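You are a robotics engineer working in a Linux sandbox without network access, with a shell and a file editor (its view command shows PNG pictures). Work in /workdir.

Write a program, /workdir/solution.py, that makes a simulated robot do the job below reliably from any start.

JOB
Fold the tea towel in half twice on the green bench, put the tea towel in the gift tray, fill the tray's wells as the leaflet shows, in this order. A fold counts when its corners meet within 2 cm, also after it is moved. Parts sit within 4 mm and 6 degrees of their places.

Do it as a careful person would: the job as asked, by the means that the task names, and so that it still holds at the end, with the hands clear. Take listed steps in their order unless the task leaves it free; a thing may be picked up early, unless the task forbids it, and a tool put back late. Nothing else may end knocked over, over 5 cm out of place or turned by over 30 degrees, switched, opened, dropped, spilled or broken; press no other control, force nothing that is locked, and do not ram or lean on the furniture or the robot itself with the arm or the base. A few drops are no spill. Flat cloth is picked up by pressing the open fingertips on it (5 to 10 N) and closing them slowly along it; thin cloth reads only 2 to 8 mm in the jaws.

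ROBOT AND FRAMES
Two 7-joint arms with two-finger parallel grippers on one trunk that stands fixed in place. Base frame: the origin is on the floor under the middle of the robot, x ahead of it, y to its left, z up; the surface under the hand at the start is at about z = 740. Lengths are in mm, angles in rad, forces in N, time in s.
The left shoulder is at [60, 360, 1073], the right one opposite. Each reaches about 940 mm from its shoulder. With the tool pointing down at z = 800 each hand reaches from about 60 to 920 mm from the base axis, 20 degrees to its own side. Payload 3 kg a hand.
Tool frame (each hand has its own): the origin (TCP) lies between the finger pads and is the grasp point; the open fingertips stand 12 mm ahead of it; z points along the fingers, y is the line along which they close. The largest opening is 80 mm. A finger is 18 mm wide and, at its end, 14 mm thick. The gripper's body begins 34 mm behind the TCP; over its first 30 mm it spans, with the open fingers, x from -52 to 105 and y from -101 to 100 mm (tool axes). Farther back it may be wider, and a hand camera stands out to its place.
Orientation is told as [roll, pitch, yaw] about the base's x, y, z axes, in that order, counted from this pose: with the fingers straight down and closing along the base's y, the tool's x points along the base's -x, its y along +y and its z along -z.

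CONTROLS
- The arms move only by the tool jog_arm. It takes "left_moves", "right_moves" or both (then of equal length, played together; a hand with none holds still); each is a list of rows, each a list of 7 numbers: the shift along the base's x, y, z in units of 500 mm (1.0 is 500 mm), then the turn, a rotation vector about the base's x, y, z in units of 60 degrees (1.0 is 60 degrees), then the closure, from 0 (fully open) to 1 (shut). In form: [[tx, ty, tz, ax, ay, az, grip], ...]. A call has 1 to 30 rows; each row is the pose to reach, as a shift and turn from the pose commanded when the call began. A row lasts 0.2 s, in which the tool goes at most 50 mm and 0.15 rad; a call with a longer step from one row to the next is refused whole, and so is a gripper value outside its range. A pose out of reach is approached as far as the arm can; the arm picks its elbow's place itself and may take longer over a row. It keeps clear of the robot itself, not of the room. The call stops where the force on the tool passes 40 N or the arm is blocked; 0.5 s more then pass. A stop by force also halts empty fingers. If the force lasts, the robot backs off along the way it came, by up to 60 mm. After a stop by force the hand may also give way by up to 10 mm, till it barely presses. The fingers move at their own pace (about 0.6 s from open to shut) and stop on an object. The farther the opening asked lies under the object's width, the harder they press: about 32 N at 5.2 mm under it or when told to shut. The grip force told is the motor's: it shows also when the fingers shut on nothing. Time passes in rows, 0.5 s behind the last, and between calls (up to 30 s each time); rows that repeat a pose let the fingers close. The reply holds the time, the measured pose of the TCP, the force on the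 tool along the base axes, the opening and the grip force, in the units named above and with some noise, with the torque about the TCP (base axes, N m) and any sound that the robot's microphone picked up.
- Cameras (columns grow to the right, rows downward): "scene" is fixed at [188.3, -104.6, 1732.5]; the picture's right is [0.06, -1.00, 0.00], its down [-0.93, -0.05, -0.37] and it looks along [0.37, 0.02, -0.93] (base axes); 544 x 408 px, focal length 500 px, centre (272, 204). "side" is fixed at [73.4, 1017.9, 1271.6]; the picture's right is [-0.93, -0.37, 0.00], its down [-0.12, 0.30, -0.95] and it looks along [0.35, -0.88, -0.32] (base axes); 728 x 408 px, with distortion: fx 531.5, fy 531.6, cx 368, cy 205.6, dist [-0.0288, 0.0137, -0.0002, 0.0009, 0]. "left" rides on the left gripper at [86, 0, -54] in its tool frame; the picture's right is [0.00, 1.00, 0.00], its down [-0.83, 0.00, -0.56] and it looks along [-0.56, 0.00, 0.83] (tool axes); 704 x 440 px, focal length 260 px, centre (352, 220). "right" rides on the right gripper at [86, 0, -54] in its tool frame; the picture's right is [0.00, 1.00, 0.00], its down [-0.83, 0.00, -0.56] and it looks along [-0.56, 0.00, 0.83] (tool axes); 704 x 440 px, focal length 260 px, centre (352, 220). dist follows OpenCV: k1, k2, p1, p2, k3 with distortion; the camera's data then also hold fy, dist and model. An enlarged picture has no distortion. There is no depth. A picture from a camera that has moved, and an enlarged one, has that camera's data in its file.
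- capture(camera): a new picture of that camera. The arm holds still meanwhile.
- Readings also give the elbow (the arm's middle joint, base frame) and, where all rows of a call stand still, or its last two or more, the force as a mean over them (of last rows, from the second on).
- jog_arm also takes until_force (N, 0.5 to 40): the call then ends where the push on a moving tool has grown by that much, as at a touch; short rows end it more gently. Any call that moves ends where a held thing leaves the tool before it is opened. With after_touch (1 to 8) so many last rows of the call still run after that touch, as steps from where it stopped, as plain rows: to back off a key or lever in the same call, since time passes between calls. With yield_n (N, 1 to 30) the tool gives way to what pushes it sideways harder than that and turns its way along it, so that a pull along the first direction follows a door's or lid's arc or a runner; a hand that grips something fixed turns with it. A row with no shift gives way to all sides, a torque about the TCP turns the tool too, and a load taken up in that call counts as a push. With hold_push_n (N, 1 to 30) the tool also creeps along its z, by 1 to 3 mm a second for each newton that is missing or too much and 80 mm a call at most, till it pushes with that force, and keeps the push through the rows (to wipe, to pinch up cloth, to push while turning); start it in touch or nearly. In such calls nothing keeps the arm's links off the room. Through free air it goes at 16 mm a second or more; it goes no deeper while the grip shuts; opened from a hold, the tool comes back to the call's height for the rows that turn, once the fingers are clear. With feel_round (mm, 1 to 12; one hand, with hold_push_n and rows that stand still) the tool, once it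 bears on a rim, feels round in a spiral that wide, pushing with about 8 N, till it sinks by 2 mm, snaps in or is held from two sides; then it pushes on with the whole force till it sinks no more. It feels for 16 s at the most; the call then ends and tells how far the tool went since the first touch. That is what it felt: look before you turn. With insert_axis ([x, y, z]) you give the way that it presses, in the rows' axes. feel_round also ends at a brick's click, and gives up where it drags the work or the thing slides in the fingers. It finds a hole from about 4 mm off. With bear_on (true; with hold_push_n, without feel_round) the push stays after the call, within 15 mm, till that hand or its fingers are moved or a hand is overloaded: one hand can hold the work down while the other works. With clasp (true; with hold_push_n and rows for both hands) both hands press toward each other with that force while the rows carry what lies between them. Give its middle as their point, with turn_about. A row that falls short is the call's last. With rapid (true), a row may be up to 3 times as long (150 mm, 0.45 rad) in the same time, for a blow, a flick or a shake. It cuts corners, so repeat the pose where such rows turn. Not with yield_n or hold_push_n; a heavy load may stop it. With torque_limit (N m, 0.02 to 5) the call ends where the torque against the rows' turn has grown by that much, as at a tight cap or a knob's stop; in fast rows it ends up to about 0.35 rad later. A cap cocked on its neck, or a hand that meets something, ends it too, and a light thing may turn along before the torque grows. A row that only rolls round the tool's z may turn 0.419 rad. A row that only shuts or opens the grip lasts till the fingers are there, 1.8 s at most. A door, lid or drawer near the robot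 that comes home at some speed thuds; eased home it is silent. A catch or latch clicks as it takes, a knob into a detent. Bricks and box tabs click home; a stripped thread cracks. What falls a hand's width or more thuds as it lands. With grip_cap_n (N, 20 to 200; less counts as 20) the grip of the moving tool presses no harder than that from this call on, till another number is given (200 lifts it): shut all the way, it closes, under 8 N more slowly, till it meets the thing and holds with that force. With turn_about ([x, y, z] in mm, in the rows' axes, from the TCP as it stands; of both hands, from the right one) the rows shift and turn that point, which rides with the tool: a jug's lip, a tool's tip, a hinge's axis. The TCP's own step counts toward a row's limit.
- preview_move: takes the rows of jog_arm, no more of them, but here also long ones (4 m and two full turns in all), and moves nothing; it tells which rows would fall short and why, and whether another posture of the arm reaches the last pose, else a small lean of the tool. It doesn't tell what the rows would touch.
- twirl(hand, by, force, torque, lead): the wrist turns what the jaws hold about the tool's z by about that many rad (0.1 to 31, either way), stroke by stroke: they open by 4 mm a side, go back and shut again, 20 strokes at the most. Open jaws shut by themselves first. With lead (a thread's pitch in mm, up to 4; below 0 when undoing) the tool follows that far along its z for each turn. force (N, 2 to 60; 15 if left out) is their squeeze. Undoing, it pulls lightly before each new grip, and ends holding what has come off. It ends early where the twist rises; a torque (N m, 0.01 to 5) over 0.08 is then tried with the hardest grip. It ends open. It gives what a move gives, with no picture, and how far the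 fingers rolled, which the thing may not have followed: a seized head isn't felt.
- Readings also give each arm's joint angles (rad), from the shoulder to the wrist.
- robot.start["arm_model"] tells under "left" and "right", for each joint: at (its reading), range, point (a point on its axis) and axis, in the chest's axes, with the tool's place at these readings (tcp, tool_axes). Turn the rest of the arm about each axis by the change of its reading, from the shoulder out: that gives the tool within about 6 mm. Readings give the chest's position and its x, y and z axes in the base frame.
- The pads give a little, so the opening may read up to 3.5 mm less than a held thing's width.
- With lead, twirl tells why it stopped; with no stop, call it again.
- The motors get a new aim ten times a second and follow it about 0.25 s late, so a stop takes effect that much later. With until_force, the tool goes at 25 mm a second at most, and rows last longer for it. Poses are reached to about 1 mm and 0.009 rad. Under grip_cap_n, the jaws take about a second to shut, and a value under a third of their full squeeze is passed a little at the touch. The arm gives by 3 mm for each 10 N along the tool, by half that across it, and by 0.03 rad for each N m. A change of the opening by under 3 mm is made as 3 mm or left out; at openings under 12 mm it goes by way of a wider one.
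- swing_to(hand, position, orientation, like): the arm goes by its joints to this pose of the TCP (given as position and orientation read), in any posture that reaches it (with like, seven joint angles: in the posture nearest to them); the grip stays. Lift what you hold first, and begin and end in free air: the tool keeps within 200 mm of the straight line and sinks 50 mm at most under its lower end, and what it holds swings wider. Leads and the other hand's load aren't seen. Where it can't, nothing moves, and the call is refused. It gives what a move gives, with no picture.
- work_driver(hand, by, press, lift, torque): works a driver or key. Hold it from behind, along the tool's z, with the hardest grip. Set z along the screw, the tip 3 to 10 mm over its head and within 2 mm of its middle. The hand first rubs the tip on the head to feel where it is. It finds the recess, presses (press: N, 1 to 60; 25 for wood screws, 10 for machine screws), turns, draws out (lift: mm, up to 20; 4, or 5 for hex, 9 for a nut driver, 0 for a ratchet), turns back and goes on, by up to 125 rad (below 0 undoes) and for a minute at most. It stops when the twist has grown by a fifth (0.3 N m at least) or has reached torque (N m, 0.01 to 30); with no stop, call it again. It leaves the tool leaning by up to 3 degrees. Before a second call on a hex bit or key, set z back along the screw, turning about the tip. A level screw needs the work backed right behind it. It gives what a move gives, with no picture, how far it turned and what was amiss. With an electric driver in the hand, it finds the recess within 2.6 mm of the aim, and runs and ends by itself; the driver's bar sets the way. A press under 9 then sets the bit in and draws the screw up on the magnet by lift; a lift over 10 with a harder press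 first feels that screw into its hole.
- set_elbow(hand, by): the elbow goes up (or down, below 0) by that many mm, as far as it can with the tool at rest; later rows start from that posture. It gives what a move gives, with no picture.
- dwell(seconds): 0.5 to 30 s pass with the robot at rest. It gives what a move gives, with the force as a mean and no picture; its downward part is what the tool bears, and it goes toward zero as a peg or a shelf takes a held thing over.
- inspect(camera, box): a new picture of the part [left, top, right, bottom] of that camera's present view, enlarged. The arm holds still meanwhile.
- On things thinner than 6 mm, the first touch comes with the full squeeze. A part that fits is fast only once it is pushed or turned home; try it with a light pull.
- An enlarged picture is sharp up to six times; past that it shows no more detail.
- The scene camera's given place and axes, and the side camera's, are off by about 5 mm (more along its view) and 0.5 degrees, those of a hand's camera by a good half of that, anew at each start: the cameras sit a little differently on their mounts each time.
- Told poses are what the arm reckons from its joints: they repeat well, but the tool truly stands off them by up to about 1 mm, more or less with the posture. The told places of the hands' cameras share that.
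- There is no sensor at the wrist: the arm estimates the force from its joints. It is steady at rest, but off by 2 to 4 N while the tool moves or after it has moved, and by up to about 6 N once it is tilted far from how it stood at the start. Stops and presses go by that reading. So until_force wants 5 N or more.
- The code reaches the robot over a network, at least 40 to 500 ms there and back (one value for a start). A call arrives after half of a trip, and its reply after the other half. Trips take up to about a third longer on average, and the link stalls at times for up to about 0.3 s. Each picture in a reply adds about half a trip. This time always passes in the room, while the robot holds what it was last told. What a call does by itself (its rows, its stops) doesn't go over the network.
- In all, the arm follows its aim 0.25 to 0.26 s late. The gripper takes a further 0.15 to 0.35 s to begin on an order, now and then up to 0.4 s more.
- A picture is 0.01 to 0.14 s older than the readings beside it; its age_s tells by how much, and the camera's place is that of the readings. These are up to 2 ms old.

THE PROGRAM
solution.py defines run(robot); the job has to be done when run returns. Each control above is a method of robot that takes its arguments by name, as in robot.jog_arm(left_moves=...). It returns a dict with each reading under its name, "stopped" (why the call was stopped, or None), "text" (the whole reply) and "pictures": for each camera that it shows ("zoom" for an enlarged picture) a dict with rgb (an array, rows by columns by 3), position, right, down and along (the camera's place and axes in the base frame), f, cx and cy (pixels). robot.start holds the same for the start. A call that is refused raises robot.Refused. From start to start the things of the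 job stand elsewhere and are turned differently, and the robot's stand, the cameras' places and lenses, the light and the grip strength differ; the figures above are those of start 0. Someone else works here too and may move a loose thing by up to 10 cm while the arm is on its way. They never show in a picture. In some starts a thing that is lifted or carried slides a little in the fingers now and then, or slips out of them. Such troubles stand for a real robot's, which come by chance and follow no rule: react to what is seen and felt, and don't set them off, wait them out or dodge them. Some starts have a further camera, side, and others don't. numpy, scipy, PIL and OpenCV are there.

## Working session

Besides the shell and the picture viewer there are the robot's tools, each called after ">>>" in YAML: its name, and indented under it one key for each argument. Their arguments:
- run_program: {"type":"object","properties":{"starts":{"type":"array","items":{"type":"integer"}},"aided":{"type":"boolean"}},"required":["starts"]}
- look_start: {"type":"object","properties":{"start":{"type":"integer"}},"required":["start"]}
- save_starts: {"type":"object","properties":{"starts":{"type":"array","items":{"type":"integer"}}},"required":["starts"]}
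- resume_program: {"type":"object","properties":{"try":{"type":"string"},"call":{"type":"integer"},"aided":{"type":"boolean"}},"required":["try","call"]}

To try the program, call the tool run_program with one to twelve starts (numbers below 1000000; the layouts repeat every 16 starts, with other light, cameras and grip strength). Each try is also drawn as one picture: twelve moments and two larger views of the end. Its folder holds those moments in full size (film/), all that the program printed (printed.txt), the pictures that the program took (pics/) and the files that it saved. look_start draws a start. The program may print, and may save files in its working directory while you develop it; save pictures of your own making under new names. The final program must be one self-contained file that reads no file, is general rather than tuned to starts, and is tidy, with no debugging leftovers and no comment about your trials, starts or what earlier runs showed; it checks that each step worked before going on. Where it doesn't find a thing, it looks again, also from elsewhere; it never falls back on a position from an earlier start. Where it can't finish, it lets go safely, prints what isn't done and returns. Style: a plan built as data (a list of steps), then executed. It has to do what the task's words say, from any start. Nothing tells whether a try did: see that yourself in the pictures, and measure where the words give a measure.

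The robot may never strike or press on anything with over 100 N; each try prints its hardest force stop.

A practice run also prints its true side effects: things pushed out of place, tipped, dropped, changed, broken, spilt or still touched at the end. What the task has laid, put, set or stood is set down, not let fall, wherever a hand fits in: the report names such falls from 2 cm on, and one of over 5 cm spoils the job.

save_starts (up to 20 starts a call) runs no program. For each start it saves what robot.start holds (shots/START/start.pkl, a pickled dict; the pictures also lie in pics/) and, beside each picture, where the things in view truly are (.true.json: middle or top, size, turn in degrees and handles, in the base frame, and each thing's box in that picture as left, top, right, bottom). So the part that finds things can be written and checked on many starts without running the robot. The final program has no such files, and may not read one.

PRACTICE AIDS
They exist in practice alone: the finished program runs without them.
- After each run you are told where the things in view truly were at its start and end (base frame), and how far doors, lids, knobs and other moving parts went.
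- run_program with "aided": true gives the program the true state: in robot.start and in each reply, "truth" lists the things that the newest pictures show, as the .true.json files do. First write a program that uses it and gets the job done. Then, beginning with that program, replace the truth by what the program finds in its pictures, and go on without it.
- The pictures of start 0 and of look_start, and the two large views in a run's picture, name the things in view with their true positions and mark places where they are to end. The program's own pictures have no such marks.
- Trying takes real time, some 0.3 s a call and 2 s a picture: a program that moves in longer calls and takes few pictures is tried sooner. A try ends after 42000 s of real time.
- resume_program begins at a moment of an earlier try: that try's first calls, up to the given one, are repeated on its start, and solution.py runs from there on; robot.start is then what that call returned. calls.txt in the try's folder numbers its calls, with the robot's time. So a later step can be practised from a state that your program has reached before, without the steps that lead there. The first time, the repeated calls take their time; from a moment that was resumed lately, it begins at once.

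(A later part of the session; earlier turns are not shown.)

```bash
cd /workdir; ls; ls src exp | head -100; cat exp/z9.py
```

```text
__pycache__
circ.py
cl.py
common.py
cv2_.py
cv_.py
cz.py
data
dev.py
ed.py
exp
fk.py
fl.py
fs.sh
k2.py
kin.py
lay.py
lg.sh
lk.py
lk2.py
ln.sh
mk.sh
mock.py
ne.py
old
pics
pk.py
pl.py
pv.sh
raw.py
rs.sh
runs
sh.py
shots
show.sh
solution.py
src
start0
th.py
tp.py
tq.py
tq2.py
tv.py
tw.py
two.sh
uc.py
up.py
v
views.py
zm.py
exp:
common.py
dbg.py
e1.py
e10.py
e11.py
e12.py
e13.py
e14.py
e2.py
e3.py
e4.py
e5.py
e6.py
e7.py
e8.py
e9.py
f1.py
f2.py
f3.py
g1.py
g2.py
g3.py
g4.py
g5.py
g6.py
g7.py
g8.py
g9.py
h1.py
h2.py
h3.py
h4.py
h5.py
lib.py
m1.py
p1.py
s1.py
s2.py
s9.py
t1.py
t2.py
t3.py
t4.py
t5.py
u1.py
u2.py
u3.py
u4.py
v1.py
v2.py
v3.py
w1.py
x1.py
x2.py
x3.py
x4.py
x5.py
x6.py
x7.py
y1.py
y2.py
y3.py
y4.py
y5.py
y6.py
y7.py
y8.py
y9.py
z1.py
z2.py
z3.py
z4.py
z5.py
z6.py
z7.py
z8.py
z9.py
zig.py

src:
a_base.py
b_see.py
c_parts.py
d_cloth.py
e_cell.py
f_job.py
g_fold.py
h_pack.py
i_plan.py
def edge_line(outline, axis, depth, insets, near_hand):
    """the right edge; axis along x"""
    middle = outline.box()[0]
    spots = [outline.edges(middle + 75 * out, across(axis))[0] + depth * across(axis) for out in (-axis, axis)]
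    a,b=(outline.edges(spot+15*across(axis), out)[1] - 15*across(axis) - inset * out for spot, out, inset in zip(spots, (-axis, axis), insets))
    return Pair.through(a,b,0.2) if near_hand=='right' else Pair.through(b,a,0.2)
def rake2(T,pair,O,f,push=9):
    T.come_down(pair,O); n=round((O-6)/4); T.follow(pair.poses(8,0,PAR.get('tip',0)*(f@-across(heading(pair.angle)))))
    T.press({h:[(f*(O-6)/2*k,O-(O-6)*k) for k in np.linspace(0,1,n+1)[1:]]+[(f*(O-6)/2,0)]*2 for h in HANDS},push)
    return pair.at(*pair.middle+f*(O-6)/2,pair.angle)
def run(robot):
    robot,j,true=resumed(robot,380,0); T=j.towel; c=j.cell; A=c.arms; E=380; F=j.folder; tray=j.tray; robot.order=None
    def st(tag,o=None,cam=None):
        q=robot.cor[robot.order]; d=(q-q[0])[:,:2]
        print(tag,'y',d[1:,1],'x',d[1:,0],'z',q[:,2]-740,true(gap)[:7],q[0,:2],o and (np.round(o.box()[2:]),np.round(o.box()[0])),[A.width(h) for h in HANDS],robot.T['tea towel'][0]['top_z']-740)
        if o: u,v=c.picture('right').pixels([*o.middle,745]); robot.inspect(camera='right',box=[int(u-170),max(0,int(v-106)),int(u+170),min(439,int(v+106))])
        if cam: robot.inspect(camera=cam,box=[192,140,512,340])
    try:
        if A.width('left')<20:
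            A.opening.update(left=0,right=0); pair=Pair.through(A.aim['right'][:2],A.aim['left'][:2]); T.draw_in(pair.at(E+265,55))
        if PAR.get('order'):
            robot.order=PAR['order']; o=T.packet(vec(547,170),BENCH); ax=o.box()[1]*np.sign(o.box()[1][0]); f=across(ax)
        else:
            o=T.overview(vec(E+200,55)); q=robot.cor; i=np.argsort(q[:,1]+q[:,2]*2.5); robot.order=[i[2],i[3],i[1],i[0]]; st('first')
            f=o.box()[1]; ax=-across(f); d=PAR['d']; O=d+8
            pair=edge_line(o,ax,O/2-8,PAR['ins'],'right')
            far=[o.edges(pair.spot(h),f,20)[1]-PAR['lip']*f for h in ('right','left')]
            pair=rake2(T,pair,O,f); st('raked',cam='right'); robot.inspect(camera='left',box=[192,140,512,340])
            T.follow(pair.poses(22,-5),step=8,rest=2); st('tried'); assert min(map(A.width,HANDS))>1
            end=Pair.through(*far,0.2); L=norm(end.middle-pair.middle)
            T.follow(pair.poses(70,-45),pair.poses(105,-L/2,0.1),step=30); st('apex',cam='right')
            T.follow(end.poses(70,55,0.25),end.poses(25,10,0.25),end.poses(PAR['h'],0,0.2),step=20,rest=1); st('down',cam='right')
            A.set_jaws(40,*HANDS); st('open',cam='right')
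            T.follow(end.poses(PAR['h2'],-20,0.1),end.poses(PAR['h2'],-25-d,0.1),end.poses(60,-40-d),step=10); st('swept',cam='right'); T.part(end)
            o=T.packet(end.middle-(0,60),BENCH); st('fold',o)
        if PAR.get('tray'):
            O=PAR['tray']+8; pair=edge_line(o,ax,O/2-8,(25,22),'left'); pair=rake2(T,pair,O,f); st('raked',cam='left')
            T.follow(pair.poses(25),step=8,rest=2); st('tried',cam='left')
            end=pair.at(*tray.compartment-(0,60),math.pi)
            T.follow(pair.poses(65,-15),end.poses(75,170,0.2),end.poses(70,90,0.2),end.poses(50,45,0.2),end.poses(22,0,0.1),step=20,within=20); st('held',cam='left')
            A.set_jaws(30,*HANDS); T.follow(end.poses(35,-3,0.1),end.poses(110,-10),step=30,within=40); T.part(end)
            st('tray',T.packet(tray.compartment,TRAY_FLOOR))
    except Exception: print('CRASH',traceback.format_exc()[-340:])
```

```bash
cd /workdir; cat src/a_base.py src/f_job.py src/i_plan.py
```

```text
"""Fold the tea towel twice, lay it in the gift tray and fill the tray's wells.

Lengths are in mm and angles in rad, in the base frame.  A pose is the vector
[x, y, z, yaw, lean_x, lean_y]: the hand is turned by yaw about the vertical
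and its fingers then swing from straight down towards (lean_x, lean_y).
"""
import contextlib
import functools
import itertools
import math
from collections import Counter, namedtuple

import cv2
import numpy as np
from scipy import ndimage, optimize, signal, sparse, stats
from scipy.sparse.csgraph import dijkstra
from scipy.spatial.transform import Rotation

HANDS = ('left', 'right')
SHOULDER = {'left': np.array([60.0, 360.0]), 'right': np.array([60.0, -360.0])}
BENCH = 740.0           # height of the bench top
TOUCH = BENCH + 13      # height of the TCP with the fingertips on the bench
REACH = 765.0           # from the shoulder, fingers straight down on the bench
WRIST_TRAVEL = 2.65     # to either side of its middle
FINGERS_DOWN = np.diag([-1.0, 1.0, -1.0])


class Trouble(Exception):
    """A step did not have the effect that it should have."""


# ---------------------------------------------------------------- geometry

def vec(*values):
    return np.array(values, float)


def norm(v):
    return float(np.linalg.norm(v))


def unit(v):
    return np.asarray(v, float) / max(norm(v), 1e-9)


def heading(angle):
    return vec(math.cos(angle), math.sin(angle))


def angle_of(v):
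    return math.atan2(v[1], v[0])


def across(v):
    return vec(-v[1], v[0])


def nearest_turn(angle, to, period=2 * math.pi):
    return angle + period * round((to - angle) / period)


def pose(xy, z, yaw=0.0, lean=(0.0, 0.0)):
    return vec(xy[0], xy[1], z, yaw, lean[0], lean[1])


def shifted(p, dx=0.0, dy=0.0, dz=0.0):
    return p + vec(dx, dy, dz, 0, 0, 0)


def at_height(p, z):
    return shifted(p, dz=z - p[2])


def tool_axes(p):
    turn = Rotation.from_rotvec([p[5], -p[4], 0]) * Rotation.from_rotvec([0, 0, p[3]])
    return turn.as_matrix() @ FINGERS_DOWN


def read_axes(orientation):
    return Rotation.from_euler('xyz', orientation).as_matrix() @ FINGERS_DOWN


def reach_limits(z):
    """How near to and far from its shoulder a hand gets at this height, fingers straight down."""
    return (np.interp(z, [760, 830, 980, 1100], [250, 325, 325, 200]),
            np.interp(z, [900, 1100, 1250, 1350], [REACH, 735, 665, 595]))


def within_reach(hand, p):
    out = p[:2] - SHOULDER[hand]
    nearest, farthest = reach_limits(p[2])
    return nearest - 25 < norm(out) - 170 * p[4:] @ unit(out) < farthest + 5


def airborne(hand, xy, z, yaw=0.0, lean=(0.0, 0.0)):
    """A pose that leans further outwards or inwards as far as the arm needs to get there."""
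    out = np.asarray(xy, float) - SHOULDER[hand]
    wrist = norm(out) - 200 * unit(out) @ lean
    more = np.clip((wrist - np.clip(wrist, *reach_limits(z))) / 200, -0.5, 0.7)
    most = np.interp(norm(out), [290, 560, 800], [0.05, 0.42, 1.2]) + max(0.0, z - 770) / 600
    return pose(xy, z, yaw, lean + unit(out) * min(more, most - unit(out) @ lean))


def raised(hand, p, z):
    return airborne(hand, p[:2], z, p[3], p[4:])


def easy_yaw(hand, xy):
    """The yaw that has the wrist in the middle of its travel."""
    return angle_of(np.asarray(xy)[:2] - SHOULDER[hand]) + (-0.785 if hand == 'left' else 0.785)


# ---------------------------------------------------------------- the robot

def rows_for(change, step):
    """How many rows a change of pose takes."""
    return math.ceil(max(norm(change[:3]) / step, (abs(change[3]) + norm(change[4:])) / 0.14, 1) - 1e-6)


class Arms:
    """Moves the hands along poses and keeps their latest readings."""

    def __init__(self, robot):
        self.robot = robot
        self.reading = dict(robot.start)
        self.aim = {hand: pose((0, 0), 0) for hand in HANDS}
        self.aim = {hand: self.measured(hand) for hand in HANDS}
        self.opening = {hand: 80.0 if self.width(hand) > 40 else 0.0 for hand in HANDS}

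    def width(self, hand):
        return float(self.reading[hand + '_width'])

    def holds(self, hand):
        return self.opening[hand] == 0 and self.width(hand) > 0.6

    def force(self, hand):
        return np.array(self.reading[hand + '_ft_force'], float)

    def measured(self, hand):
        axes = read_axes(self.reading[hand + '_orientation'])
        lean = unit(axes[:2, 2]) * math.acos(min(1.0, -axes[2, 2]))
        rest = Rotation.from_rotvec([-lean[1], lean[0], 0]).as_matrix() @ axes
        yaw = nearest_turn(angle_of(-rest[:2, 0]), self.aim[hand][3])
        return vec(*self.reading[hand + '_position'], yaw, *lean)

    def jog(self, steps, **options):
        """One call: steps maps a hand to its rows, each a pose and an opening."""
        moves = {}
        for hand, rows in steps.items():
            start = self.aim[hand]
            back = tool_axes(start).T
            moves[hand + '_moves'] = [
                [*map(float, (p[:3] - start[:3]) / 500),
                 *map(float, Rotation.from_matrix(tool_axes(p) @ back).as_rotvec() / (math.pi / 3)),
                 float(np.clip(1 - opening / 80, 0, 1))]
                for p, opening in rows]
        reply = self.robot.jog_arm(**moves, **options)
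        self.reading.update(reply)
        cut_short = reply['stopped'] or 'hold_push_n' in options or 'out of reach' in reply['text']
        for hand, rows in steps.items():
            self.aim[hand], self.opening[hand] = rows[-1][0].copy(), rows[-1][1]
            here = self.measured(hand)
            if 'hold_push_n' in options:
                self.aim[hand] = shifted(here, dz=-0.3 * max(0.0, self.force(hand)[2]))
            elif cut_short or norm(here[:3] - self.aim[hand][:3]) > 8:
                self.aim[hand] = here
        return reply['stopped']

    def move(self, step=45.0, rest=0, opening=None, options=None, **ways):
        """Takes each named hand through its poses, together; tells what stopped them."""
        ways = {hand: [self.aim[hand], *np.atleast_2d(way)] for hand, way in ways.items()}
        rows = {hand: [] for hand in ways}
        for leg in range(1, len(next(iter(ways.values())))):
            spans = [way[leg] - way[leg - 1] for way in ways.values()]
            count = max(rows_for(span, step) for span in spans)
            for hand, span in zip(ways, spans):
                rows[hand] += [ways[hand][leg - 1] + span * (i + 1) / count for i in range(count)]
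        for hand in rows:
            width = self.opening[hand] if opening is None else opening
            rows[hand] = [(p, width) for p in rows[hand] + rows[hand][-1:] * rest]
        while any(rows.values()):
            count = min(30, *(self.rows_in_one_call(hand, rows[hand]) for hand in rows))
            stopped = self.jog({hand: rows[hand][:count] for hand in rows}, **(options or {}))
            if stopped:
                return stopped
            rows = {hand: rows[hand][count:] for hand in rows}
            if any(left and rows_for(left[0][0] - self.aim[hand], 49) > 1 for hand, left in rows.items()):
                return 'out of reach'
        return None

    def rows_in_one_call(self, hand, rows):
        turned = [abs(p[3] - self.aim[hand][3]) > 2.6 for p, _ in rows]
        return turned.index(True) if any(turned) else len(rows)

    def go(self, within=12.0, **how):
        """A move that has to arrive."""
        stopped = self.move(**how)
        for hand in HANDS:
            if hand in how:
                miss = norm(self.measured(hand)[:3] - np.atleast_2d(how[hand])[-1][:3])
                if miss > within:
                    raise Trouble(f'the {hand} hand stayed {miss:.0f} mm short: {stopped}')

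    def rise(self, by, *hands):
        self.move(**{hand: raised(hand, self.aim[hand], self.aim[hand][2] + by) for hand in hands})

    def swing(self, hand, target):
        """Goes by the joints to a pose in free air, into the posture with the elbow straight up."""
        orientation = Rotation.from_matrix(tool_axes(target) @ FINGERS_DOWN).as_euler('xyz')
        mirror, bearing = -1 if hand == 'left' else 1, angle_of(target[:2] - SHOULDER[hand])
        with contextlib.suppress(self.robot.Refused):
            self.reading.update(self.robot.swing_to(
                hand=hand, position=target[:3].tolist(), orientation=orientation.tolist(),
                like=[mirror * bearing, -0.2, 0, 2.2, 0, 1.1, float(mirror * (bearing - target[3]))]))
            self.aim[hand] = target.copy()
            self.aim[hand] = self.measured(hand)

    def untwist(self, *hands, most=0.6):
        """Brings back elbows that have wandered round to the side; the hands have to be in free air."""
        for hand in hands:
            if abs(self.reading[hand + '_joint angles'][2]) > most:
                self.swing(hand, self.aim[hand])

    def raise_elbows(self, *hands):
        """Does the same for elbows that have only begun to wander, with the hands at rest."""
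        for hand in hands:
            if abs(self.reading[hand + '_joint angles'][2]) > 0.25:
                with contextlib.suppress(self.robot.Refused):
                    self.reading.update(self.robot.set_elbow(hand=hand, by=200))

    def set_jaws(self, opening, *hands, **options):
        self.jog({hand: [(self.aim[hand], opening)] for hand in hands}, **options)


# Where to pinch, the line along which the fingers close, their opening, the way in which
# the cloth leads from there to the other hand, and whether the fingertips stand on it.
Pinch = namedtuple('Pinch', 'spot closing opening lead on_cloth', defaults=[True])


class Pair(namedtuple('Pair', 'middle angle span lean at_hem')):
    """Both hands on a line that runs from the right to the left one, leaning apart.

    Their jaws close across that line, except those of a hand that holds the hems by their faces.
    """

    @classmethod
    def through(cls, right, left, lean=0.0, at_hem=None):
        line = left - right
        return cls((right + left) / 2, nearest_turn(angle_of(line), math.pi / 2), norm(line), lean, at_hem)

    def at(self, x, y, angle=math.pi / 2):
        return self._replace(middle=vec(x, y), angle=angle)

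    def hem_at(self, x, y, angle):
        return self.at(*vec(x, y) - self.at(0, 0, angle).spot(self.at_hem), angle)

    def spot(self, hand):
        return self.middle + OUTWARDS[hand][1] * heading(self.angle) * self.span / 2

    def apart(self, span):
        """Side by side, as the hands come and go."""
        return self._replace(angle=np.clip(self.angle, 0.9, math.pi - 0.9), span=max(self.span, span), lean=0, at_hem=None)

    def poses(self, high, ahead=0.0, tip=0.0):
        """The hands this high over the bench, shifted and with the fingers tipped across their line."""
        poses, forwards = {}, -across(heading(self.angle))
        for hand, side in zip(HANDS, (1, -1)):
            z, yaw, lean = TOUCH + high, self.angle - (math.pi if hand == 'left' else 0), self.lean
            if hand == self.at_hem:
                aloft = np.interp(high, [17, 35], [0, 1])
                z, yaw, lean = z + 15 * aloft, yaw - side * math.pi / 2, 0.3 + 0.3 * aloft
            poses[hand] = airborne(hand, self.spot(hand) + ahead * forwards, z, yaw,
                                   tip * forwards - side * lean * heading(self.angle))
        return poses


class Towel:
    """Looking at the towel and handling it; it is always laid by drawing it along as it comes down."""

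    def __init__(self, cell, tray):
        self.cell, self.arms = cell, cell.arms
        near_hem = max(cell.near + np.interp(cell.near, [330, 430], [45, 35]), 305)
        self.hems = {-1: near_hem, 1: near_hem + SHORT}
        reach = SHOULDER['right'][1] + math.sqrt(REACH ** 2 - (self.hems[1] - 40 - SHOULDER['right'][0]) ** 2)
        self.tray_side = tray.corners()[:, 1].max()
        self.right_y = min(max(min(reach - 20, reach / 2 + 15), self.tray_side + 65), cell.left_edge - 530)
        self.middle = vec(near_hem + SHORT / 2, self.right_y + LONG / 2)
        self.gathered = {}

    # -- looking

    def outline(self, hand, level=BENCH + 2, step=1.5):
        cell = self.cell
        return Outline(TopView(cell.picture(hand), (cell.near - 20, cell.right_edge),
                               (cell.near + WORK_DEPTH, cell.left_edge + 20), level, step))

    def overview(self, xy, height=420.0):
        """The outline from above, by the right hand's camera unless that hand holds the towel."""
        cell = self.cell
        if self.arms.holds('right'):
            cell.travel(left=cell.viewpoint('left', xy, height, ahead=0.45))
            return self.outline('left')
        cell.travel(opening=80, left=cell.rest_pose('left'),
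                    right=cell.viewpoint('right', (xy[0], min(xy[1], self.right_y + 130)), height, ahead=0.5))
        self.arms.untwist(*HANDS)
        return self.outline('right')

    def find(self):
        """Looks from one place after another until the whole towel shows."""
        outlines = []
        for shift in (0, 0), (-60, -330), (90, 0), (90, -330):
            with contextlib.suppress(Trouble):
                outlines.append(self.overview(self.middle + shift))
                if outlines[-1].whole():
                    break
        if not outlines:
            raise Trouble('the towel is nowhere to be seen')
        return max(outlines, key=lambda outline: outline.area)

    def packet(self, xy, floor):
        """The outline of the twice folded towel, seen from straight above its fold."""
        cell = self.cell
        cell.travel(opening=80, left=cell.rest_pose('left'), right=cell.viewpoint('right', xy, 280, math.pi / 2, 0.45))
        self.arms.untwist(*HANDS)
        return Outline(self.outline('right', floor + 4, 1.0).view, cell.near + 3)

    def close_look(self, places, yaws):
        cell = self.cell
        cell.travel(**{hand: cell.viewpoint(hand, xy, 200, yaws[hand]) for hand, xy in places.items()})
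        return {hand: self.outline(hand) for hand in places}

    # -- the fingers on the cloth

    def stance(self, hand, pinch, turn=0.0):
        """The pose for a pinch, leaning only about the line along which the fingers close."""
        out = pinch.spot - SHOULDER[hand]
        side = across(pinch.closing) * math.copysign(1, across(pinch.closing) @ out)
        lean = min(0.55, max(0.0, norm(out) - REACH) / 170 / max(0.2, side @ unit(out)))
        easy = easy_yaw(hand, pinch.spot)
        if lean > 0.22:
            yaw = nearest_turn(angle_of(-side), easy)
        else:
            yaw = nearest_turn(angle_of(side), easy - np.clip(turn / 2, -0.85, 0.85), math.pi)
        return pose(pinch.spot, TOUCH + 5 + 7 * lean, yaw, side * lean)

    def touch_down(self, hands):
        """Sinks slowly until the fingertips bear on the bench or on a pile of cloth."""
        aims = self.arms.aim
        while hands:
            stopped = self.arms.move(step=1, options={'until_force': 14},
                                     **{hand: at_height(aims[hand], TOUCH - 1 + 7 * norm(aims[hand][4:])) for hand in hands})
< truncated lines 352-593 >
...ce it was opened out."""
        _, axis, length, width = outline.box()
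        if outline.middle[1] < self.towel.tray_side + 60 or outline.lies_folded() or troubles % 5 == 4:
            return self.shake_out
        if (troubles > 2 or len(done) > 16 or outline.area < 0.58 * LONG * SHORT or abs(axis[0]) > 0.45
                or not (436 if len(done) > 3 else 395) < length < 495 or width < 195):
            return self.open_out
        if done[-1:] == [self.lay_afresh]:
            return self.smooth
        if done[-1:] == [self.turn_over] and max(map(outline.bluntness, outline.corners()[:2])) > 0.1:
            return self.open_dog_ears
        if done[-1:] != [self.smooth] and self.hem_is_in_front(outline):
            return self.lay_afresh
        return self.open_out if done[-2:] == [self.turn_over] * 2 else self.turn_over

    def shake_out(self, outline, troubles):
        """Lifts the towel by its top layer alone, so that it falls open, and brings it to the free place."""
        corner = outline.corner(unit(vec(-1, 1)))
        spot = outline.thickest() if troubles else corner + 65 * unit(outline.middle - corner)
        spot = spot + min(troubles, 2) * self.choices.uniform(-12, 12, 2)
        self.cell.rest('left')
        self.towel.pinch({'right': Pinch(spot, across(unit(spot - SHOULDER['right'])), 38.0, vec(0, 1))}, 12)
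        self.arms.rise(150, 'right')
        self.towel.put_down()

    # -- from a heap to a sheet

    def open_out(self, outline, troubles):
        towel = self.towel
        tips = self.sharp_tips(outline)
        tip = tips[self.choices.integers(np.clip(troubles, 1, len(tips)))]
        for _ in range(3):
            self.cell.rest('right')
            taut = self.draw_diagonal(tip)
            towel.let_go('left')
            outline = towel.overview(towel.middle)
            tip = self.upper_corner(outline)
            if taut > 470 and self.turn_open(outline, tip):
                break
            towel.let_go(*HANDS)
        towel.let_go(*HANDS)

    def sharp_tips(self, outline):
        """The outline's tips that the left hand gets to, the most corner-like one first."""
        tips = {tuple(tip.round(-1)): (tip, inwards)
                for tip, inwards in (outline.tip(heading(angle)) for angle in np.arange(12) * math.pi / 6)}
        return sorted(tips.values(), key=lambda tip: 70 * outline.fill(tip[0]) - norm(tip[0] - outline.middle)
                      + 3 * max(0, norm(tip[0] - SHOULDER['left']) - REACH)
                      + 3 * max(0, 270 - norm(tip[0] - SHOULDER['left']))
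                      + 9 * max(0, self.cell.near + 10 - tip[0][0]))

    def take_tips(self, tips, rise=0.0):
        """Gathers each tip from both sides, after a close look at it."""
        looks = {hand: nearest_turn(angle_of(inwards), easy_yaw(hand, tip), math.pi)
                 for hand, (tip, inwards) in tips.items()}
        outlines = self.towel.close_look({hand: tip + 15 * inwards for hand, (tip, inwards) in tips.items()}, looks)
        pinches = {}
        for hand, (tip, inwards) in tips.items():
            tip, inwards = outlines[hand].tip(-inwards, tip, 45)
            spot, half = outlines[hand].cross_section(tip + 40 * inwards, across(inwards))
            if half >= 28:
                pinches[hand] = Pinch(spot, across(inwards), np.clip(2 * half - 22, 42, 80), inwards)
            else:
                pinches[hand] = Pinch(spot - 10 * inwards, across(inwards), 79.0, inwards, False)
        return self.towel.pinch(pinches, rise)

    def draw_diagonal(self, tip):
        """Hung from one tip, the towel ends in the opposite corner; it is stretched between the two."""
        towel = self.towel
        yaws = self.take_tips({'left': tip}, 6)
        end = pose((towel.middle[0], towel.right_y + 490), 0, yaws['left'])
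        towel.lay('left', end, vec(0, 1), 490, 40)
        self.cell.travel(right=self.cell.viewpoint('right', end[:2] - vec(0, 420), 300, 0.8))
        yaws.update(self.take_tips({'right': towel.outline('right').tip(vec(0, -1))}))
        return towel.stretch_and_lay(yaws, -1, (22, 0), 510)

    def upper_corner(self, outline):
        """Of the corners that the diagonal lay shows, the one whose stripes run on over the middle."""
        behind = self.towel.middle + (240, 20)
        corners = [outline.tip(unit(vec(1, 0) + 0.5 * OUTWARDS[hand]), behind, 315) for hand in HANDS]
        upper = outline.weave(vec(self.towel.hems[-1] + 117, (corners[0][0][1] + corners[1][0][1]) / 2))
        unlike = [abs(nearest_turn(outline.weave(tip + 55 * inwards) - upper, 0, math.pi / 2))
                  for tip, inwards in corners]
        return corners[int(np.argmin([max(u, 0.14) - 1e-4 * c[0][0] for u, c in zip(unlike, corners)]))]

    def turn_open(self, outline, corner):
        """Turns the upper corner over like a page and lays the towel from its long edge, if it has one."""
        towel = self.towel
        if corner[0][1] > towel.right_y + 240:
            tips, yaws = {'left': corner}, {'right': self.arms.aim['right'][3]}
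            far_end = self.arms.aim['right'][:2] - vec(0, 35)
        else:
            tips, yaws = {'right': corner, 'left': outline.tip(vec(0, 1))}, {}
            far_end = tips['left'][0]
            towel.let_go('right')
        if norm(far_end - corner[0]) < 395:
            return False
        yaws.update(self.take_tips(tips))
        towel.stretch_and_lay(yaws, 1, (-10, 40), 400)
        towel.unpleat({hand: 24 * OUTWARDS[hand] + (16, 0) for hand in HANDS})
        return True

    # -- from a sheet to a flat one

    def near_corners(self, outline):
        return {hand: outline.tip(unit(vec(-1, 0) + 0.8 * OUTWARDS[hand])) for hand in HANDS}

    def hem_is_in_front(self, outline):
        corners = self.near_corners(outline)
        hem = corners['left'][0] - corners['right'][0]
        return (395 < norm(hem) < 475 and abs(hem[0]) < 0.45 * hem[1]
                and min(tip[0] for tip, _ in corners.values()) > self.cell.near)

    def take_hem(self, outline, flap, inset, opening):
        """Pleats both ends of a line that runs this far from the near hem."""
        middle, axis, length, _ = outline.box()
        spots = []
        for out in -axis, axis:
            on_line = outline.edges(middle + out * (length / 2 - 60), across(axis))[1] - flap * across(axis)
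            spots.append(outline.edges(on_line, out)[1] - inset * out)
        pair = Pair.through(*spots)
        self.towel.come_down(pair, opening)
        self.towel.take_hold(HANDS)
        return pair

    def lay_afresh(self, outline, troubles):
        """Hangs the towel from its near hem and lays it again, with that hem over the bench's edge."""
        towel, flap = self.towel, 38.0 + 3 * troubles
        pair = self.take_hem(outline, flap, 30, 46.0 + 6 * troubles)
        edge, length = pair.at(self.cell.near, towel.middle[1]), SHORT - flap - 18
        towel.follow(pair.poses(length + 30), edge.poses(length + 30, length + 150), step=35, rest=3, within=25)
        towel.check_hold(*HANDS)
        towel.follow(edge.poses(length + 10, length + 145), edge.poses(length - 28, length + 37), edge.poses(65, 120),
                     edge.poses(55, 10, -0.3), edge.poses(35, -22, -0.3), within=20)
        towel.check_hold(*HANDS)
        self.arms.set_jaws(60, *HANDS)
        towel.follow(edge.poses(120, 30), within=40)
        self.draw_back(towel.overview(towel.middle))

    def draw_back(self, outline):
        """Slides the far corners back, so that the near hem comes in over the edge."""
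        starts, strokes = {}, {}
        for hand, corner, out in zip(HANDS, outline.corners()[2:], outline.bisectors()[2:]):
            way = vec(np.clip(self.towel.hems[1] - corner[0], 80, 145), 0) + 3 * OUTWARDS[hand]
            end = airborne(hand, corner - 25 * out + way, TOUCH)
            starts[hand] = shifted(end, *-way, 7 + 12 * norm(end[4:]))
            strokes[hand] = [(way * part, 0) for part in np.linspace(0.1, 1, 10)]
        self.cell.travel(opening=0, **starts)
        self.towel.press(strokes, 6.0)
        self.arms.rise(50, *HANDS)

    def iron(self, outline, left, right):
        """Ploughs these two corners open, presses them down and draws the towel taut between them."""
        arms, outs, glides = self.arms, {'left': outline.bisectors()[left], 'right': outline.bisectors()[right]}, {}
        corners = {hand: outline.corner(out) for hand, out in outs.items()}
        for hand, close in self.towel.close_look(corners, dict.fromkeys(HANDS, 0.0)).items():
            corner = close.corner(outs[hand], corners[hand])
            run_up, beyond = (60, 12) if close.bluntness(corner) > 0.1 else (20, -8)
            end = airborne(hand, corner + beyond * outs[hand], TOUCH)
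            glides[hand] = [shifted(end, *-back * outs[hand], high + 12 * norm(end[4:]))
                            for back, high in ((run_up, 11), (14, 9), (0, 3.5))]
        self.cell.travel(opening=0, **{hand: glide[0] for hand, glide in glides.items()})
        arms.move(step=8, **glides)
        self.towel.press({hand: [(out * slide, 0) for slide in (3, 6, 9, 12)] for hand, out in outs.items()}, 6.0)
        arms.rise(50, *HANDS)

    def open_dog_ears(self, outline, _):
        self.iron(outline, 1, 0)

    def smooth(self, outline, _):
        """Irons along both diagonals, or only in front while a far corner is tucked under."""
        tucked = max(map(outline.bluntness, outline.corners()[2:])) > 0.15
        for left, right in [(1, 0)] if tucked else [(2, 0), (1, 3)]:
            self.iron(outline, left, right)

    def turn_over(self, outline, troubles):
        """Turns what is tucked under to the top, where it falls open as the towel is laid."""
        towel, body = self.towel, SHORT - self.FLAP
        pair = self.take_hem(outline, self.FLAP, self.choices.uniform(18, 26), 54.0 + 6 * troubles)
        towel.over_the_edge(pair, towel.middle[1], body - 20)
        towel.draw_in(pair.at(towel.hems[-1] + body - 10, towel.middle[1]))


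class Job:
    """The steps of the plan; each one looks before it acts and checks what it has done."""

    def __init__(self, robot):
        self.cell = Cell(robot)
        self.packer = Packer(self.cell)
        self.towel = self.spreader = self.folder = self.outline = self.relief = None

    def look_round(self):
        self.cell.survey()
        self.packer.calibrate(self.take_stock().tray)

    def take_stock(self):
        self.relief = self.packer.survey()
        return self.relief

    def is_in_the_way(self, part):
        depth, y = part.xy[0] - self.cell.near, part.xy[1]
        return (y > self.towel.right_y - 150 or y > self.towel.tray_side - 60 and depth < 440
                or part.kind is FLASK and depth < 430 and y > self.relief.tray.compartment[1] - 200
                or part.kind is TIN and not self.is_aside(part))

    def is_aside(self, part):
        return part.xy[1] < self.relief.tray.corners()[:, 1].min() - 70

    def clear_bench(self):
        for _ in range(2 * len(LEAFLET)):
            relief = self.take_stock()
            self.towel = Towel(self.cell, relief.tray)
            if not any(map(self.is_in_the_way, relief.parts)):
                break
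            self.packer.set_aside(relief, itertools.filterfalse(self.is_aside, relief.parts), self.is_in_the_way)
        self.spreader, self.folder = Spreader(self.towel), Folder(self.towel)

    def spread(self):
        self.outline = self.spreader.spread()

    def fold_once(self):
        self.outline = self.folder.fold_once(self.outline)
        self.check_size('the first fold', SHORT, LONG / 2 - 25)

    def fold_again(self):
        self.outline = self.folder.fold_again(self.outline)
        self.check_size('the second fold', LONG / 2, SHORT / 2)

    def check_size(self, fold, length, width):
        seen = self.outline.box()[2:]
        if not (-10 < seen[0] - length < 35 and -25 < seen[1] - width < 30):
            raise Trouble(f'after {fold} the towel measures {seen[0]:.0f} by {seen[1]:.0f} mm')

    def put_in_tray(self):
        self.outline = self.folder.put_in_tray(self.towel.packet(self.outline.middle, BENCH), self.relief.tray)
        self.check_size('the move to the tray', LONG / 2, SHORT / 2)
        self.relief = None

    def fill_well(self, well):
        relief, kind = self.relief or self.take_stock(), LEAFLET[well]
        for _ in range(3):
            if relief.is_filled(well):
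                return
            parts = [part for part in relief.loose_parts() if part.kind is kind]
            if not parts:
                raise Trouble(f'no {kind.name} stands on the bench')
            errands = [self.packer.plan(relief, part, relief.tray.wells[well], TRAY_FLOOR) for part in parts]
            if any(errands):
                self.packer.seat(relief, min(filter(None, errands), key=lambda errand: sum(errand.way[:, 2] - errand.pick[2])), well)
            else:
                crowd = [part for part in relief.loose_parts() if norm(part.xy - parts[0].xy) < 160]
                self.packer.set_aside(relief, crowd, lambda part: part.kind is not kind)
            relief = self.take_stock()
        if not relief.is_filled(well):
            raise Trouble(f'the {kind.name} does not stand in its well')

    def let_go(self):
        """Puts down whatever is held and takes the hands clear."""
        self.relief = None
        self.packer.put_back()
        if self.towel:
            self.towel.put_down()
        self.cell.rest(*HANDS)


# What a step is for, what it does, how many steps to go back where it fails, and how often.
Step = namedtuple('Step', 'goal action back tries')

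PLAN = [
    Step('find the bench and the tray', Job.look_round, 0, 3),
    Step('stand the parts clear of the folding place', Job.clear_bench, 0, 6),
    Step('spread the towel', Job.spread, 0, 2),
    Step('fold the towel in half', Job.fold_once, 1, 12),
    Step('fold the towel in half again', Job.fold_again, 2, 8),
    Step('find the tray again', Job.take_stock, 0, 3),
    Step('put the towel in the tray', Job.put_in_tray, 4, 5),
    *(Step(f'stand the {kind.name} in well {well + 1}', functools.partial(Job.fill_well, well=well), 0, 6)
      for well, kind in enumerate(LEAFLET)),
    Step('take the hands clear', Job.let_go, 0, 1),
]


def run(robot):
    job, failures, at = Job(robot), Counter(), 0
    while at < len(PLAN):
        step = PLAN[at]
        try:
            step.action(job)
            at += 1
        except (Trouble, robot.Refused) as trouble:
            print(f'Could not {step.goal}: {trouble}.')
            job.let_go()
            failures[at] += 1
            if failures[at] == step.tries:
                print('Not done:', '; '.join(step.goal for step in PLAN[at:]))
                return
            at -= step.back
    print('The job is done.')
```

```bash
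cd /workdir; cat src/g_fold.py
```

```text
class Folder:
    """Lifted by both ends of its middle line, the towel hangs in halves; so it is laid down again."""

    # The hems' way in from the bench's edge and back to it, with the angle of the second fold.
    BEND = (100, 380, 1.5), (135, 372, 1.0), (140, 335, 0.4), (120, 275, -0.15), (65, 195, -0.3), (14, 125, -0.22)

    def __init__(self, towel):
        self.towel, self.cell, self.arms = towel, towel.cell, towel.arms
        self.side = max(towel.tray_side, -150)

    def middle_line(self, outline, insets):
        """The hands over both ends of the line that halves the towel's length, the right one in front."""
        middle, axis, _, width = outline.box()
        front, back = (np.mean(outline.edges(middle + out * (width / 2 - 50), axis), axis=0)
                       for out in (across(axis), -across(axis)))
        line = unit(back - front)
        front, back = outline.edges(front, line)
        return Pair.through(front + insets[0] * line, back - insets[1] * line)

    def fold_once(self, outline):
        """It is left with both hems a little over the bench's edge."""
        towel, pair = self.towel, self.middle_line(outline, (24, 24))
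        near = self.cell.near = outline.view.near_edge(self.cell.near)
        towel.come_down(pair, 40)
        towel.take_hold(HANDS)
        towel.over_the_edge(pair, self.side + 195, LONG / 2 - 13)
        towel.draw_in(pair.at(near + 188, self.side + 195))
        return Outline(towel.overview(vec(near + 200, self.side + 195)).view, near + 3)

    def fold_again(self, outline):
        """The hems are held beside the middle, since the fold comes to lie along the finger's side."""
        towel, line = self.towel, self.middle_line(outline, (0, 20))
        towel.scoop('right', line.spot('right')[1] + 14, 3.5)
        pair = Pair.through(self.arms.aim['right'][:2], line.spot('left'), 0.25, 'right')
        self.cell.travel(opening=80, left=pair.poses(8)['left'])
        towel.take_hold(['left'])
        bend = [pair.hem_at(self.cell.near + x, self.side + y, angle) for x, y, angle in self.BEND]
        towel.over_the_edge(pair, bend[0].middle[1], SHORT / 2 - 20)
        towel.draw_in(*bend)
        return towel.packet(bend[-1].middle + (10, 55), BENCH)

    def take_packet(self, outline):
        """The left hand takes the fold where it overhangs the bench, the right one at the closed corner."""
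        middle, axis, _, _ = outline.box()
        axis = axis * math.copysign(1, axis[0])
        front, back = (outline.edges(middle + along * axis, across(axis))[0] for along in (-55, 80))
        self.cell.rest('right')
        self.towel.scoop('left', front[1] + (self.cell.near - 10 - front[0]) * axis[1] / axis[0] + 16, 11.0)
        corner = outline.edges(back + 30 * across(axis), axis)[1] - 22 * axis - 14 * across(axis)
        pair = Pair.through(corner, self.arms.aim['left'][:2], 0.25, 'left')
        self.cell.travel(opening=48, right=pair.poses(8)['right'])
        self.towel.rake('right', across(axis))
        return Pair.through(*(self.arms.aim[hand][:2] for hand in HANDS[::-1]), 0.25, 'left'), axis

    def put_in_tray(self, outline, tray):
        """Draws it in over the tray's wall by its fold."""
        towel, (pair, axis) = self.towel, self.take_packet(outline)
        end = pair.hem_at(*tray.compartment - 95 * tray.along - 66 * across(tray.along),
                          pair.angle + angle_of(tray.along) - angle_of(axis))
        way = [end.at(*end.middle + (0, back), end.angle).poses(high, 0, 0.2) for back, high in ((160, 85), (90, 80), (45, 55))]
        towel.follow(pair.poses(65, -15), *way, end.poses(24, 0, 0.1), step=20, within=20)
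        towel.check_hold(*HANDS)
        self.arms.set_jaws(34, *HANDS)
        towel.follow(end.poses(30, -10, 0.1), end.poses(110, -10), step=30, within=40)
        towel.part(end)
        return towel.packet(tray.compartment, TRAY_FLOOR)
```

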